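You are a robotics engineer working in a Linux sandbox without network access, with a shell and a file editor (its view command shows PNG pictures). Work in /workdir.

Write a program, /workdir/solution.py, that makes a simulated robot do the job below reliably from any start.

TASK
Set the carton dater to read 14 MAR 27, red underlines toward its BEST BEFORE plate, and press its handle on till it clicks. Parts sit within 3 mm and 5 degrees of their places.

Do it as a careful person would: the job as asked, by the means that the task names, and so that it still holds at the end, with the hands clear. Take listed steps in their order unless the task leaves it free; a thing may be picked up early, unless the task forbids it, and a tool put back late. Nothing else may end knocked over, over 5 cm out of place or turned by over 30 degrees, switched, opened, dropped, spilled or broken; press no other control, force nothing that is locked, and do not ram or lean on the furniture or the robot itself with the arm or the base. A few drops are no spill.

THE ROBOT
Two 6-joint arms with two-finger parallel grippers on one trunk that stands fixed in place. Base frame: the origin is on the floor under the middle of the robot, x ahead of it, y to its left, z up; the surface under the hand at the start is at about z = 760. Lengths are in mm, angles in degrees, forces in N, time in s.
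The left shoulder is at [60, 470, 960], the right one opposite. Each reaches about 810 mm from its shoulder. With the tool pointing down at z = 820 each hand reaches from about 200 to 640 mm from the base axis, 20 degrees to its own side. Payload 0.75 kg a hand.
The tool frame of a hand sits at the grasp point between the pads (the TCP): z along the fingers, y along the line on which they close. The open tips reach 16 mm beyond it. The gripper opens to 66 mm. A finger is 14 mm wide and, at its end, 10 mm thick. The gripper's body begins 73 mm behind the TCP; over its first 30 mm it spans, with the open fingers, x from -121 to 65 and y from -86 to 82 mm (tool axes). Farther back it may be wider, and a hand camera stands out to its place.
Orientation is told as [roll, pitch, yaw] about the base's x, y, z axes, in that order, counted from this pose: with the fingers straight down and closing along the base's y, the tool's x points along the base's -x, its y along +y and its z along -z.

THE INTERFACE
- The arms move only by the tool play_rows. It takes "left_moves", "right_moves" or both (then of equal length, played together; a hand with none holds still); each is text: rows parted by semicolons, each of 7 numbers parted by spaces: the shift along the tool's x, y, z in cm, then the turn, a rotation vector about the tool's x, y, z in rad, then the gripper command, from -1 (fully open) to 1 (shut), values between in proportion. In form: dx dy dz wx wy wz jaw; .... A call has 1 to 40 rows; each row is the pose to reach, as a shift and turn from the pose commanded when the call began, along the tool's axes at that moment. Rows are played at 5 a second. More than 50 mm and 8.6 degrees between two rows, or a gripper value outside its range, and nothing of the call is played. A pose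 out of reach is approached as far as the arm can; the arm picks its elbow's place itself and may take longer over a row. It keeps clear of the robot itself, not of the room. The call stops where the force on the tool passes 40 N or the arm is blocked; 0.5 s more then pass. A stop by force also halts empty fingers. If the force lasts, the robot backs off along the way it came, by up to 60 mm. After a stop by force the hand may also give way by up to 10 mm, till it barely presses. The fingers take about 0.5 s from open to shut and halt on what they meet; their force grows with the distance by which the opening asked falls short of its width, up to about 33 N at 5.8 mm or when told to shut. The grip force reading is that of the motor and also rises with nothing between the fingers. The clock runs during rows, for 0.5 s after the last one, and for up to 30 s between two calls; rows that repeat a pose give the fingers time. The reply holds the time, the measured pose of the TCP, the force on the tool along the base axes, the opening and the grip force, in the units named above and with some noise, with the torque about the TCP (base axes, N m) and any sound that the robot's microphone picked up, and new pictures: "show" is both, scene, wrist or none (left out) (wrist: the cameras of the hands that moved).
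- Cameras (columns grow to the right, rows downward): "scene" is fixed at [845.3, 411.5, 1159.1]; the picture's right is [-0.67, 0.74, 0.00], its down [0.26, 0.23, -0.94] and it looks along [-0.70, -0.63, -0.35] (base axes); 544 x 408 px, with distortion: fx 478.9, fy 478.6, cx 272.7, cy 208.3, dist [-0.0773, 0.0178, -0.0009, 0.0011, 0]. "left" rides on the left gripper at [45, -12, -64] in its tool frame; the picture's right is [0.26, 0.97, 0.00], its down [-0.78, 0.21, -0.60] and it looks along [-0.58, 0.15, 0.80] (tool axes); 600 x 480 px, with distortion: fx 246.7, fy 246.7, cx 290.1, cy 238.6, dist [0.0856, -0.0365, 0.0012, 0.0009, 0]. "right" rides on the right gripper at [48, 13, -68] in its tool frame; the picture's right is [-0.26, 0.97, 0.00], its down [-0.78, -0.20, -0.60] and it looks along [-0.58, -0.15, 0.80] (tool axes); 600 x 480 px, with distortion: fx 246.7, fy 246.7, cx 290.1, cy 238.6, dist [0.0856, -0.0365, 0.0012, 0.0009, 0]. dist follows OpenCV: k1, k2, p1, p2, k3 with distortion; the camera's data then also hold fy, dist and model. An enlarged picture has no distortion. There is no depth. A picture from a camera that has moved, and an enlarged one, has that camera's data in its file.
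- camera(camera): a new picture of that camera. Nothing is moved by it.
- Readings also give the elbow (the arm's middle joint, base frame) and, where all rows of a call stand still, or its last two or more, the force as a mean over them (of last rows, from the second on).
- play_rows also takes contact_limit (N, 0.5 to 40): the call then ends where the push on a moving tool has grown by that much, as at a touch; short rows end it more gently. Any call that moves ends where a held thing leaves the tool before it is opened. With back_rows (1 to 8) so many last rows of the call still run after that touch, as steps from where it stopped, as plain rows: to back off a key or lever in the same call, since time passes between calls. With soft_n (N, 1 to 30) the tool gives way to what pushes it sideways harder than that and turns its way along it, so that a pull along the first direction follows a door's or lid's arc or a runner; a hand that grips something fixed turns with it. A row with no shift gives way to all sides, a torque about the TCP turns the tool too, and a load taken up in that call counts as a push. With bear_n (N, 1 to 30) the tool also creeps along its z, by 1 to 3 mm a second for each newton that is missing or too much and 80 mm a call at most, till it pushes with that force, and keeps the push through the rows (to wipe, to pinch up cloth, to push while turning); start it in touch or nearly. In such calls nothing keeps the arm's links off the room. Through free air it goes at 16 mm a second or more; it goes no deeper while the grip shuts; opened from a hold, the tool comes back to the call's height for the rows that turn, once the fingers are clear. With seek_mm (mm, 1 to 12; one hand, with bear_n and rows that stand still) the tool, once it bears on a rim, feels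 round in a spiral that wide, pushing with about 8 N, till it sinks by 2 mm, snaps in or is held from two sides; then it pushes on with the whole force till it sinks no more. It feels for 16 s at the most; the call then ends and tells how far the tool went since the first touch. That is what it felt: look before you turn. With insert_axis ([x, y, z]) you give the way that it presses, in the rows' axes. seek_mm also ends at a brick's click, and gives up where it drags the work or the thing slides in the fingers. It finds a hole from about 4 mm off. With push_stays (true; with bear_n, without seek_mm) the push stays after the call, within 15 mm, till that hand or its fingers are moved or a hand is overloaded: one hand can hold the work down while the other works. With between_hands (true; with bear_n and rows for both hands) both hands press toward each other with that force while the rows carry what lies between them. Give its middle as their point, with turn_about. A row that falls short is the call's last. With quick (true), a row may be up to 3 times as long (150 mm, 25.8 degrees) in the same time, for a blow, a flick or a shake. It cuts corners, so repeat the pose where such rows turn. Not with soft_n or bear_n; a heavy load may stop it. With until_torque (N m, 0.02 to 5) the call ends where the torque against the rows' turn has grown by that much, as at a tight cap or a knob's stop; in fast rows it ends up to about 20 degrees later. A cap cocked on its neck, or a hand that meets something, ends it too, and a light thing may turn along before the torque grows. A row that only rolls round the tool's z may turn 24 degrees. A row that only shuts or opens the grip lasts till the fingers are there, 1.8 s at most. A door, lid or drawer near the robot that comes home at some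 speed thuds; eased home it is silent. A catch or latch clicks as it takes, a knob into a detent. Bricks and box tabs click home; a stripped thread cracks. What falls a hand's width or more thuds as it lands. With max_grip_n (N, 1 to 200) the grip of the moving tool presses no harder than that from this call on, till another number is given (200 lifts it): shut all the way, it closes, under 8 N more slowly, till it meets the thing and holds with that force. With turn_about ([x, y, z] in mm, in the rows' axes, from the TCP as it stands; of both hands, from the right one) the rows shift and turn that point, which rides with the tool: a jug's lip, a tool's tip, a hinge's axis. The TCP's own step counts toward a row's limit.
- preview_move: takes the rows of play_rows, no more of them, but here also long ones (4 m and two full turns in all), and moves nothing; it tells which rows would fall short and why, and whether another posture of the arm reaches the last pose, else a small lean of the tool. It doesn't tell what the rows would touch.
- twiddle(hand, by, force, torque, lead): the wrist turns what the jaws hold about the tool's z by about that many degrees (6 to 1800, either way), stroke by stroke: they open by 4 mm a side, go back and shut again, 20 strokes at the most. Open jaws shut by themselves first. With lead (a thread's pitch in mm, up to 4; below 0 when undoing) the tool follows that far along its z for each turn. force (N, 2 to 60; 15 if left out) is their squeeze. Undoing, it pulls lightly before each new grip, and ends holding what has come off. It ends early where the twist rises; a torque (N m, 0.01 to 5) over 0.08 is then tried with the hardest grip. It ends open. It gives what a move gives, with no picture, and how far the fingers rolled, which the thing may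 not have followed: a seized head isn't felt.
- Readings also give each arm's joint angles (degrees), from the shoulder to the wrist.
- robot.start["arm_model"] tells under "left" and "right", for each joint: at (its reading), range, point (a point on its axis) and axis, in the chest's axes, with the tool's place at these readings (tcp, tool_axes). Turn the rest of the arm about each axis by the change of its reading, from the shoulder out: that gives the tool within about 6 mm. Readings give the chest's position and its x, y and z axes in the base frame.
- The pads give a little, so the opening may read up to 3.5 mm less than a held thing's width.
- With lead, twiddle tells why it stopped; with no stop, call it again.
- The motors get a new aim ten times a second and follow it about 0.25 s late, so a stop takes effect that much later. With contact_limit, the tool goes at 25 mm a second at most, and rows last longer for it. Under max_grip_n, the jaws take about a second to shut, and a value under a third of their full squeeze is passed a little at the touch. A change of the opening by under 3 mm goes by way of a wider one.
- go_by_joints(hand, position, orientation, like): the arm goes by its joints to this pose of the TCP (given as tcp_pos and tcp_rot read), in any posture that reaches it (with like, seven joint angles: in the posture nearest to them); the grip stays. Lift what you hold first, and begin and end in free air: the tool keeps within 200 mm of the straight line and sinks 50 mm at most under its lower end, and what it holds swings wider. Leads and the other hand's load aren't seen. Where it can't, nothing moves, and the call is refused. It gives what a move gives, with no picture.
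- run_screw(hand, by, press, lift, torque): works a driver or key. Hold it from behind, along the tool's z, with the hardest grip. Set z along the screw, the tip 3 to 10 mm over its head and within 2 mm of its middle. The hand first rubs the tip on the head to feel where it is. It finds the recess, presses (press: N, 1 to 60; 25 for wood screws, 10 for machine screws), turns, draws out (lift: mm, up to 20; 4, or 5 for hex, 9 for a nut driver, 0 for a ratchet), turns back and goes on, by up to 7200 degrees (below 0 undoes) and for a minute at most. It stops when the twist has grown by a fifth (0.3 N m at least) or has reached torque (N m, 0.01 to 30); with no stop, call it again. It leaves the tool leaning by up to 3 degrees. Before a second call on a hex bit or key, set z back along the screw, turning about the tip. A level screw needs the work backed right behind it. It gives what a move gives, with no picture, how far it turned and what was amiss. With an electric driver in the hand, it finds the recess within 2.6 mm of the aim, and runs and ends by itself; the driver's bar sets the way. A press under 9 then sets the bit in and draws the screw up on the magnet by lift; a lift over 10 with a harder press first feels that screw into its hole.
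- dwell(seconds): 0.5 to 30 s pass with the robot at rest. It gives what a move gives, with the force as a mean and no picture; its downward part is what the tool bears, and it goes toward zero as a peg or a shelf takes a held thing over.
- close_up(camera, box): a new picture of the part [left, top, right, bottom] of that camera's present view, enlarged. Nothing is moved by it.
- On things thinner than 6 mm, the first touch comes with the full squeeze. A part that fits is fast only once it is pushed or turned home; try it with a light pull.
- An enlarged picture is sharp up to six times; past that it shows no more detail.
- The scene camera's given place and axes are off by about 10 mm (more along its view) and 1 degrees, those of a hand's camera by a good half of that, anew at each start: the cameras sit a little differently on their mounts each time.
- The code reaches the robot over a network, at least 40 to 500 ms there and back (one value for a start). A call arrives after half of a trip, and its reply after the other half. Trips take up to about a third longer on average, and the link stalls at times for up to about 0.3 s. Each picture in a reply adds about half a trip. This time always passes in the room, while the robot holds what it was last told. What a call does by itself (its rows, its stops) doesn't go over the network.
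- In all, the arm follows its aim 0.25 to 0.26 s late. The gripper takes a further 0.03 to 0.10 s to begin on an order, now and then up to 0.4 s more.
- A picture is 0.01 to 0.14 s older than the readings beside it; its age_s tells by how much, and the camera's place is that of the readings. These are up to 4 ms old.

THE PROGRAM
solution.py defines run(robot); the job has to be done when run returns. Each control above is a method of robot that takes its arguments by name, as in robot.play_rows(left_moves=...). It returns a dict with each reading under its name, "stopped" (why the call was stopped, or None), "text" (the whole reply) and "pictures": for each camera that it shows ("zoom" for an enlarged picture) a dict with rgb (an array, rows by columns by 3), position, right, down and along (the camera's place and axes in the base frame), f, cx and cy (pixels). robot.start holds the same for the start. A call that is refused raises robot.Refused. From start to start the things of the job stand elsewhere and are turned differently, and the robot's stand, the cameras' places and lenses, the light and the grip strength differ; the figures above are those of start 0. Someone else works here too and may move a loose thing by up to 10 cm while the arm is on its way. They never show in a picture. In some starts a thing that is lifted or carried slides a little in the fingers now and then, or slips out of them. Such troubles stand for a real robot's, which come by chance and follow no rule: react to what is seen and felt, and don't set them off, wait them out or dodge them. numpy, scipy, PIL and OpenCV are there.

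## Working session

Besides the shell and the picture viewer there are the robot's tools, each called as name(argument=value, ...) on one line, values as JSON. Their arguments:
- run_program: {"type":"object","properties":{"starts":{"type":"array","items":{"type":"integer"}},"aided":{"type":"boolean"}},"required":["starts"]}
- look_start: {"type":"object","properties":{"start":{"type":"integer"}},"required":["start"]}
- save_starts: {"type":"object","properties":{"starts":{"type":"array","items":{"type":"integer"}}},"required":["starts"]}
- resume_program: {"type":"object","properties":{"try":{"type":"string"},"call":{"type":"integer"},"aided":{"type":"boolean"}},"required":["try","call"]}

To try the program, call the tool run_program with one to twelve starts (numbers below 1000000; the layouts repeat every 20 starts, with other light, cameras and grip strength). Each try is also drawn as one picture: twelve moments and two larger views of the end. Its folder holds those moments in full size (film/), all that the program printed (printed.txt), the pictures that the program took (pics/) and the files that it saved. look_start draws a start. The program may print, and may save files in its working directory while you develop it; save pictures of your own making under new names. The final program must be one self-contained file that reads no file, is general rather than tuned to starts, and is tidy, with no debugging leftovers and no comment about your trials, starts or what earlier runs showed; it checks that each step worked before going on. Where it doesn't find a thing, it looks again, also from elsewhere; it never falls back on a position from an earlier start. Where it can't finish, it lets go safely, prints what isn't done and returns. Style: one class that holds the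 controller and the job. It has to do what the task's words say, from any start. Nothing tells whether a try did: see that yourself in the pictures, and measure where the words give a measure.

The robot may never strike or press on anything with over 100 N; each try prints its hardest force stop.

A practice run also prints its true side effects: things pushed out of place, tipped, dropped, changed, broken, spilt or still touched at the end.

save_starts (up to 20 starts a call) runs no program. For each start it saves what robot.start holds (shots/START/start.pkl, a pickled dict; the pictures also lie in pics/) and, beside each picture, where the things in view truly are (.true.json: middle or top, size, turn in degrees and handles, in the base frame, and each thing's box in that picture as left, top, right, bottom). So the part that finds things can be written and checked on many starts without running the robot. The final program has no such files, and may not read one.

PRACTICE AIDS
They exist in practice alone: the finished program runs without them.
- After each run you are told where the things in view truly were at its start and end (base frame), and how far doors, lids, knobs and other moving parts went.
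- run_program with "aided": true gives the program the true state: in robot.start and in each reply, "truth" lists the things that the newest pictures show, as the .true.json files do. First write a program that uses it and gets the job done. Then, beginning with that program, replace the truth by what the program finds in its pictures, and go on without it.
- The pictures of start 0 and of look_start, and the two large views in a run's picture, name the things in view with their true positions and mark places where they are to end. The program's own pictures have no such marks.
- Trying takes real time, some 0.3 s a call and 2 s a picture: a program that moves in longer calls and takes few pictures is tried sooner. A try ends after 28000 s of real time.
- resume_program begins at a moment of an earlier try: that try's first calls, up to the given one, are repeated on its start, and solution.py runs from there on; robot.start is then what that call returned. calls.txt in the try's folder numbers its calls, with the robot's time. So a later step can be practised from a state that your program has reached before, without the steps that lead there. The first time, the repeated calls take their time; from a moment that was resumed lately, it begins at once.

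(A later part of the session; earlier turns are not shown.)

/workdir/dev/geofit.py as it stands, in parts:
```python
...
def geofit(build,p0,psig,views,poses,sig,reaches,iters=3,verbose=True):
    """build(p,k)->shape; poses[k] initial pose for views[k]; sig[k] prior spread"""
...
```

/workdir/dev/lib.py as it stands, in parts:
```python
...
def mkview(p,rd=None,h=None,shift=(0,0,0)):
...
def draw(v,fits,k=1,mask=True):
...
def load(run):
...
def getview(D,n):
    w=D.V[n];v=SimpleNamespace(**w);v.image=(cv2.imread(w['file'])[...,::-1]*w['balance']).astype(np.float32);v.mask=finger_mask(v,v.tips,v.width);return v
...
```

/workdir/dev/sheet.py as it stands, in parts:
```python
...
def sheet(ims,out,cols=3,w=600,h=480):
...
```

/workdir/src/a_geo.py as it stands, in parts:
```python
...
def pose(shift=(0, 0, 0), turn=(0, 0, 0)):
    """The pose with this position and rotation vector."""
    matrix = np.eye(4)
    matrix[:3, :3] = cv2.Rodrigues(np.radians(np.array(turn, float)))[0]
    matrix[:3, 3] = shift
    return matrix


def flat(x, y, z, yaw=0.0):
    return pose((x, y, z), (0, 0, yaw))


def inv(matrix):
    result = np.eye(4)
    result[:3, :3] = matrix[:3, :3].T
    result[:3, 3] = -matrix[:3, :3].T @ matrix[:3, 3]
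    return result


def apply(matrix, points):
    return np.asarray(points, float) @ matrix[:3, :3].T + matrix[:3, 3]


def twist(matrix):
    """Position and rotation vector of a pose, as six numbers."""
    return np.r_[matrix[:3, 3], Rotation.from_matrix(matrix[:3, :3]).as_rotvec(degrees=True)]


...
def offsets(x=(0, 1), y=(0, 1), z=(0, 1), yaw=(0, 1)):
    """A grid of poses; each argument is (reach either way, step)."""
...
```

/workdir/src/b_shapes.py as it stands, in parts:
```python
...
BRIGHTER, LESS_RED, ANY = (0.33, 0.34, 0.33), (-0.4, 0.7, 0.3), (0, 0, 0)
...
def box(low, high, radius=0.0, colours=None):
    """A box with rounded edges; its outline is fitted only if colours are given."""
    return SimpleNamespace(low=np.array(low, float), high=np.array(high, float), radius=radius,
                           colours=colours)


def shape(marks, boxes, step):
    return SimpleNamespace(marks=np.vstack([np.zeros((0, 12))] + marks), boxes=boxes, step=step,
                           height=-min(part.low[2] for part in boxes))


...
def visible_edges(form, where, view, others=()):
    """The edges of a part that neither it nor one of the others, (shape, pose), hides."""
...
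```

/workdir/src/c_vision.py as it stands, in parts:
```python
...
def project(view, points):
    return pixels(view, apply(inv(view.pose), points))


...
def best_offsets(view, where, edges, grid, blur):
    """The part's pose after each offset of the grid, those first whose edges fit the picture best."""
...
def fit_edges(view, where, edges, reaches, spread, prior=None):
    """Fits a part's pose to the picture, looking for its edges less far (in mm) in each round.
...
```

View /workdir/dev/a.png

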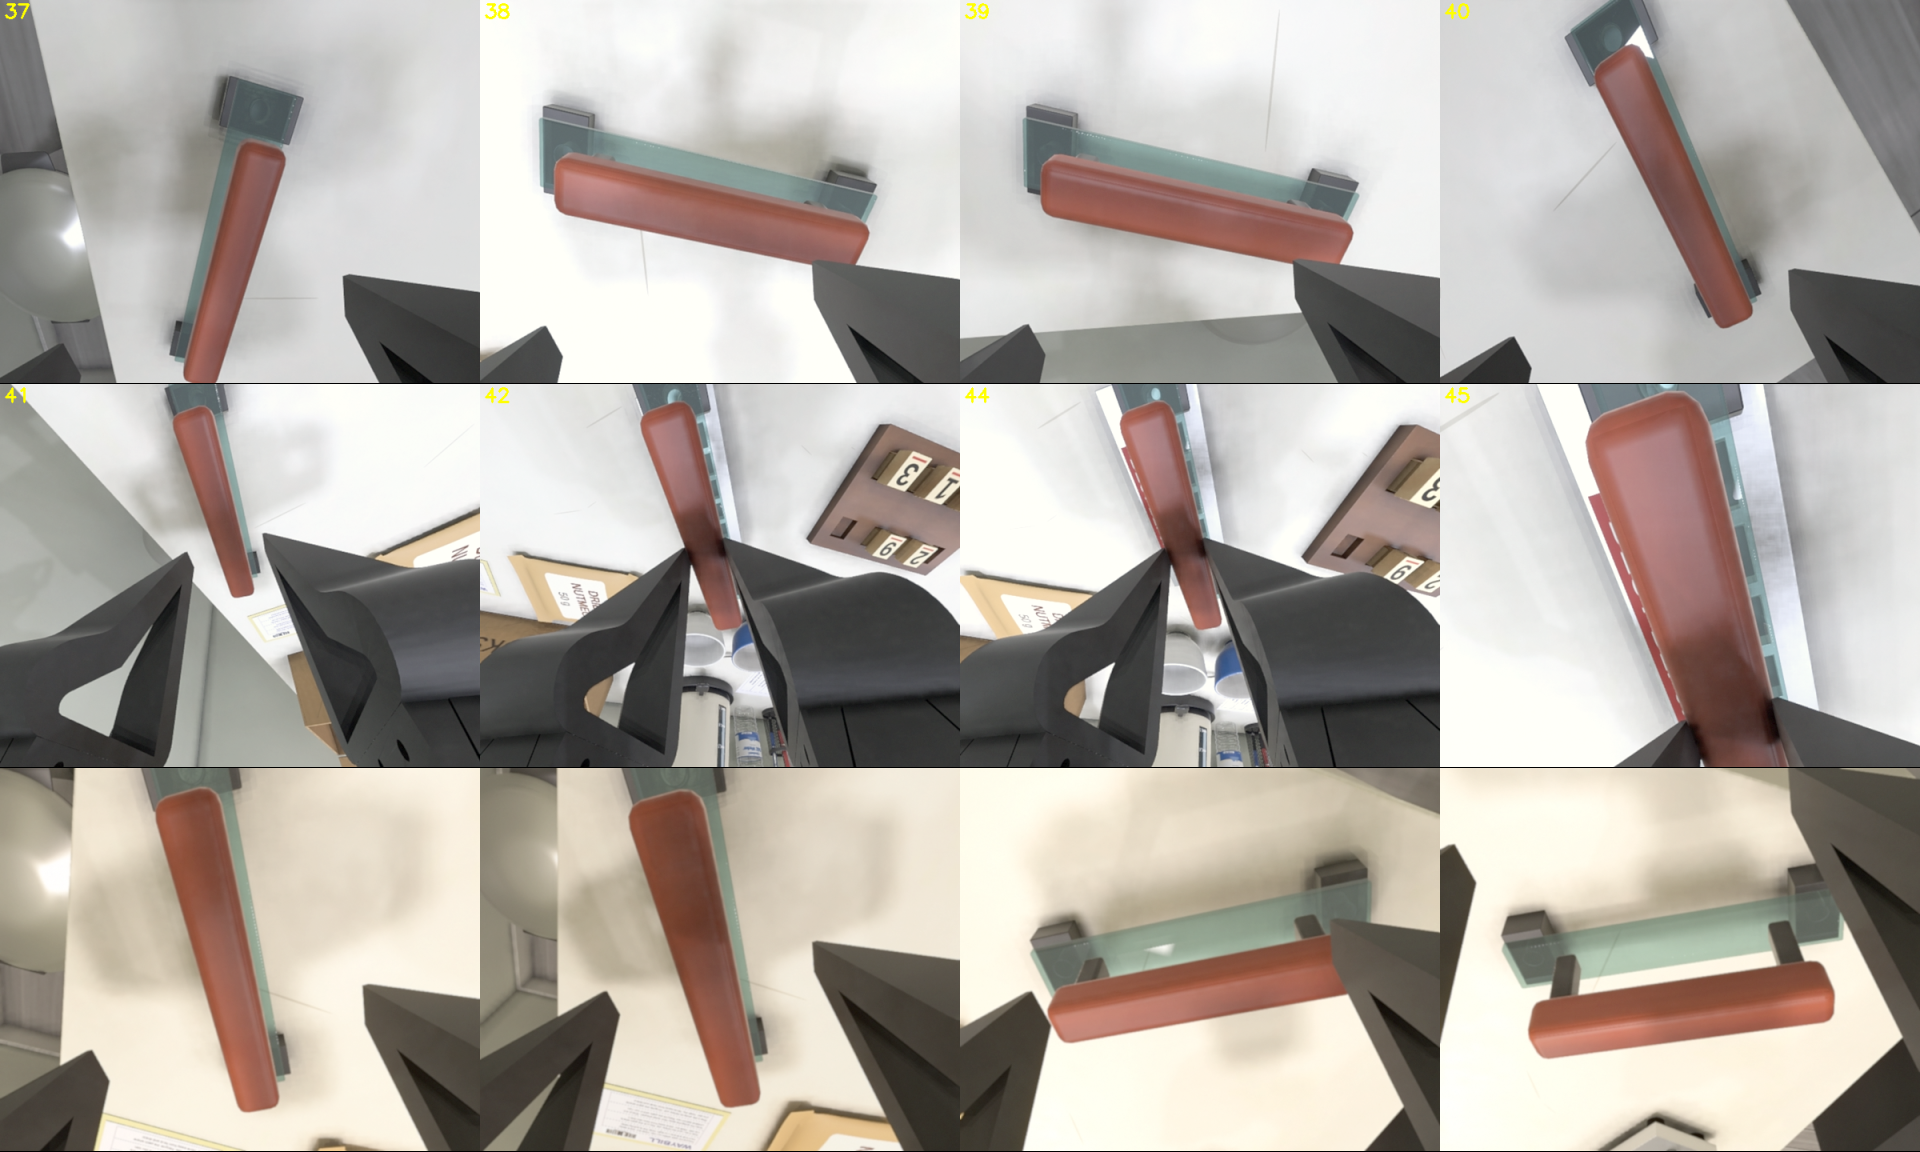

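```bash
cd /workdir/dev; cat > t17.py <<'E'
from geofit import *
D=load('009_start1');V=[getview(D,n) for n in(37,38,39,40,41)]
def build(p,k):
    gx,gy,gz,r,f0,f1,fy,fz,bx,by,bz,p0,p1,py,hh,b0=p
    B=[box((-gx,-gy,hh-67.5-gz),(gx,gy,hh-67.5),r,(-1,1,0)),box((-bx,-by,-67.5+b0),(bx,by,-67.5+bz),.3,(1,-.5,0))]
    for s in(1,-1):
        B+=[box((min(s*p0,s*p1),-py,-67.5+bz),(max(s*p0,s*p1),py,hh-67.5-gz),.5,BRIGHTER),box((min(s*f0,s*f1),-fy,-67.5),(max(s*f0,s*f1),fy,-67.5+fz),.5,BRIGHTER)]
    return shape([],B,1.5)
log,pics=pickle.load(open('../runs/007_start4/data.pkl','rb'))
v=mkview(pics[18][3],pics[18][4],'right')
U=(np.array([(100,222),(283,192),(70,320),(260,287),(192,560),(1533,72),(1752,325),(172,582),(1772,338),(343,430),(434,413),(1403,262),(1502,243)])+.5)/4-.5+(60,130)
t=[t for t in pics[18][5] if t['name']=='dater handle'][0];T0=flat(*t['centre'][:2],760,t['yaw'])
if apply(inv(T0),v.pose[:3,3])[1]>0:T0=T0@flat(0,0,0,180)
def res(z):
    fz,by,bz,f0,p0,p1,py=z[6:];P=np.array([(78,-18,0),(f0,-18,0),(78,-18,fz),(f0,-18,fz),(78,18,fz),(-f0,-18,fz),(-78,18,fz),(78,by,bz),(-78,by,bz),(p1,-py,bz),(p0,-py,bz),(-p0,-py,bz),(-p1,-py,bz)])
    return np.r_[(project(v,apply(T0@pose(z[:3],z[3:6]),P))-U).ravel(),(z[7]-14.3)*3,(z[3:6])/2]
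s=least_squares(res,[0,0,0,0,0,0,14,14,18,58,43,51,4]);print(s.x)
T18=T0@pose(s.x[:3],s.x[3:6])@pose((0,0,67.5))
p0=[60,10,20,4.7,58,78,18,14.4,78,14,19.5,46,54,4,67.5,14.5]
H=flat(388.5,-415.5,827.5,162.7);P=[H]*5
for p in pics[13:20]:
    V.append(mkview(p[3],p[4],'right'));P.append(T18)
for k,v in enumerate(V):
    S=build(p0,0);c=[]
    for T in best_offsets(v,P[k],visible_edges(S,P[k],v),offsets((12,1.5),(12,1.5),(0,1) if k<5 else (9,3),(4,2)),1.2)[:12]:
        c.append(fit_edges(v,T,visible_edges(S,T,v),(3,2,1),(5,5,.5,.3,.3,3) if k<5 else (5,5,5,2,2,4)))
    P[k]=max(c,key=lambda f:f.count).pose
sig=[(3,3,1.5,.4,.4,2)]*5+[(5,5,5,3,3,3)]*7
ps=[3.]*16;ps[5]=.01;ps[6]=.2;ps[14]=.5
p,X,F=geofit(build,p0,ps,V,P,sig,(2,1.5,1,1,.7,.7,.5))
for k,f in enumerate(F): print(twist(inv(H if k<5 else T18)@f.pose))
sheet([draw(v,[f],1,False) for v,f in zip(V,F)],'a.png',4,500,400)
E
python t17.py
```

```text
[ 5.11 -0.32 -0.86 -1.07  1.74 -2.41 13.71 14.1  19.37 58.47 45.34 54.25  3.39]
2 [60.1   9.82 19.53  4.52 58.26 78.   17.91 14.72 78.08 13.94 20.35 44.86 53.79  4.85 67.09 14.91] [0.87, 0.81, 0.72, 0.85, 0.82, 0.73, 0.7, 0.7, 0.69, 0.71, 0.69, 0.72]
1.5 [60.01  9.81 19.3   4.45 58.24 78.   17.91 14.6  78.04 13.92 20.37 44.66 53.66  5.26 67.05 14.94] [0.9, 0.85, 0.87, 0.9, 0.82, 0.79, 0.71, 0.77, 0.67, 0.67, 0.83, 0.7]
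1 [60.01  9.82 19.14  4.47 58.24 78.   17.91 14.59 78.01 13.92 20.39 44.62 53.57  5.14 67.03 15.02] [0.9, 0.85, 0.85, 0.9, 0.82, 0.79, 0.7, 0.77, 0.75, 0.64, 0.89, 0.7]
1 [60.02  9.82 19.16  4.5  58.24 78.   17.91 14.61 78.01 13.92 20.43 44.67 53.55  5.16 67.05 15.04] [0.9, 0.85, 0.85, 0.9, 0.82, 0.79, 0.7, 0.77, 0.77, 0.8, 0.88, 0.69]
0.7 [60.    9.82 19.14  4.49 58.24 78.   17.91 14.62 78.01 13.92 20.4  44.56 53.58  5.07 67.08 15.04] [0.9, 0.83, 0.85, 0.9, 0.82, 0.79, 0.7, 0.77, 0.78, 0.79, 0.87, 0.7]
0.7 [59.99  9.82 19.13  4.49 58.24 78.   17.91 14.62 78.01 13.92 20.38 44.45 53.65  4.94 67.09 15.05] [0.9, 0.84, 0.85, 0.9, 0.82, 0.79, 0.7, 0.77, 0.8, 0.79, 0.87, 0.7]
0.5 [59.99  9.82 19.13  4.49 58.23 78.   17.91 14.62 78.01 13.92 20.37 44.33 53.76  4.75 67.1  15.05] [0.9, 0.84, 0.85, 0.9, 0.82, 0.79, 0.7, 0.77, 0.8, 0.78, 0.86, 0.69]
[-2.37  2.94  2.81 -0.44 -0.54 -0.05]
[-2.55  2.61  2.19 -0.88 -0.04 -0.15]
[-3.05  2.84  2.24 -0.58 -0.68 -0.05]
[-2.22  2.66  2.51 -0.57 -0.12 -0.04]
[-3.77  2.76  0.87 -0.12 -0.54 -0.15]
[-7.8  -6.18  0.8   0.16 -0.61 -0.49]
[-7.26 -7.23 -0.19  0.13 -0.75 -0.38]
[-7.09 -5.23  0.83  0.08 -0.71 -0.37]
[-3.82 -5.99 -0.2   0.46 -0.37 -0.32]
[-3.89 -1.97  0.18  0.21 -0.56 -0.45]
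[-0.34 -0.19 -0.23 -0.26 -0.19 -0.18]
[-13.01  -4.35   1.77  -0.1   -0.7   -0.57]
```

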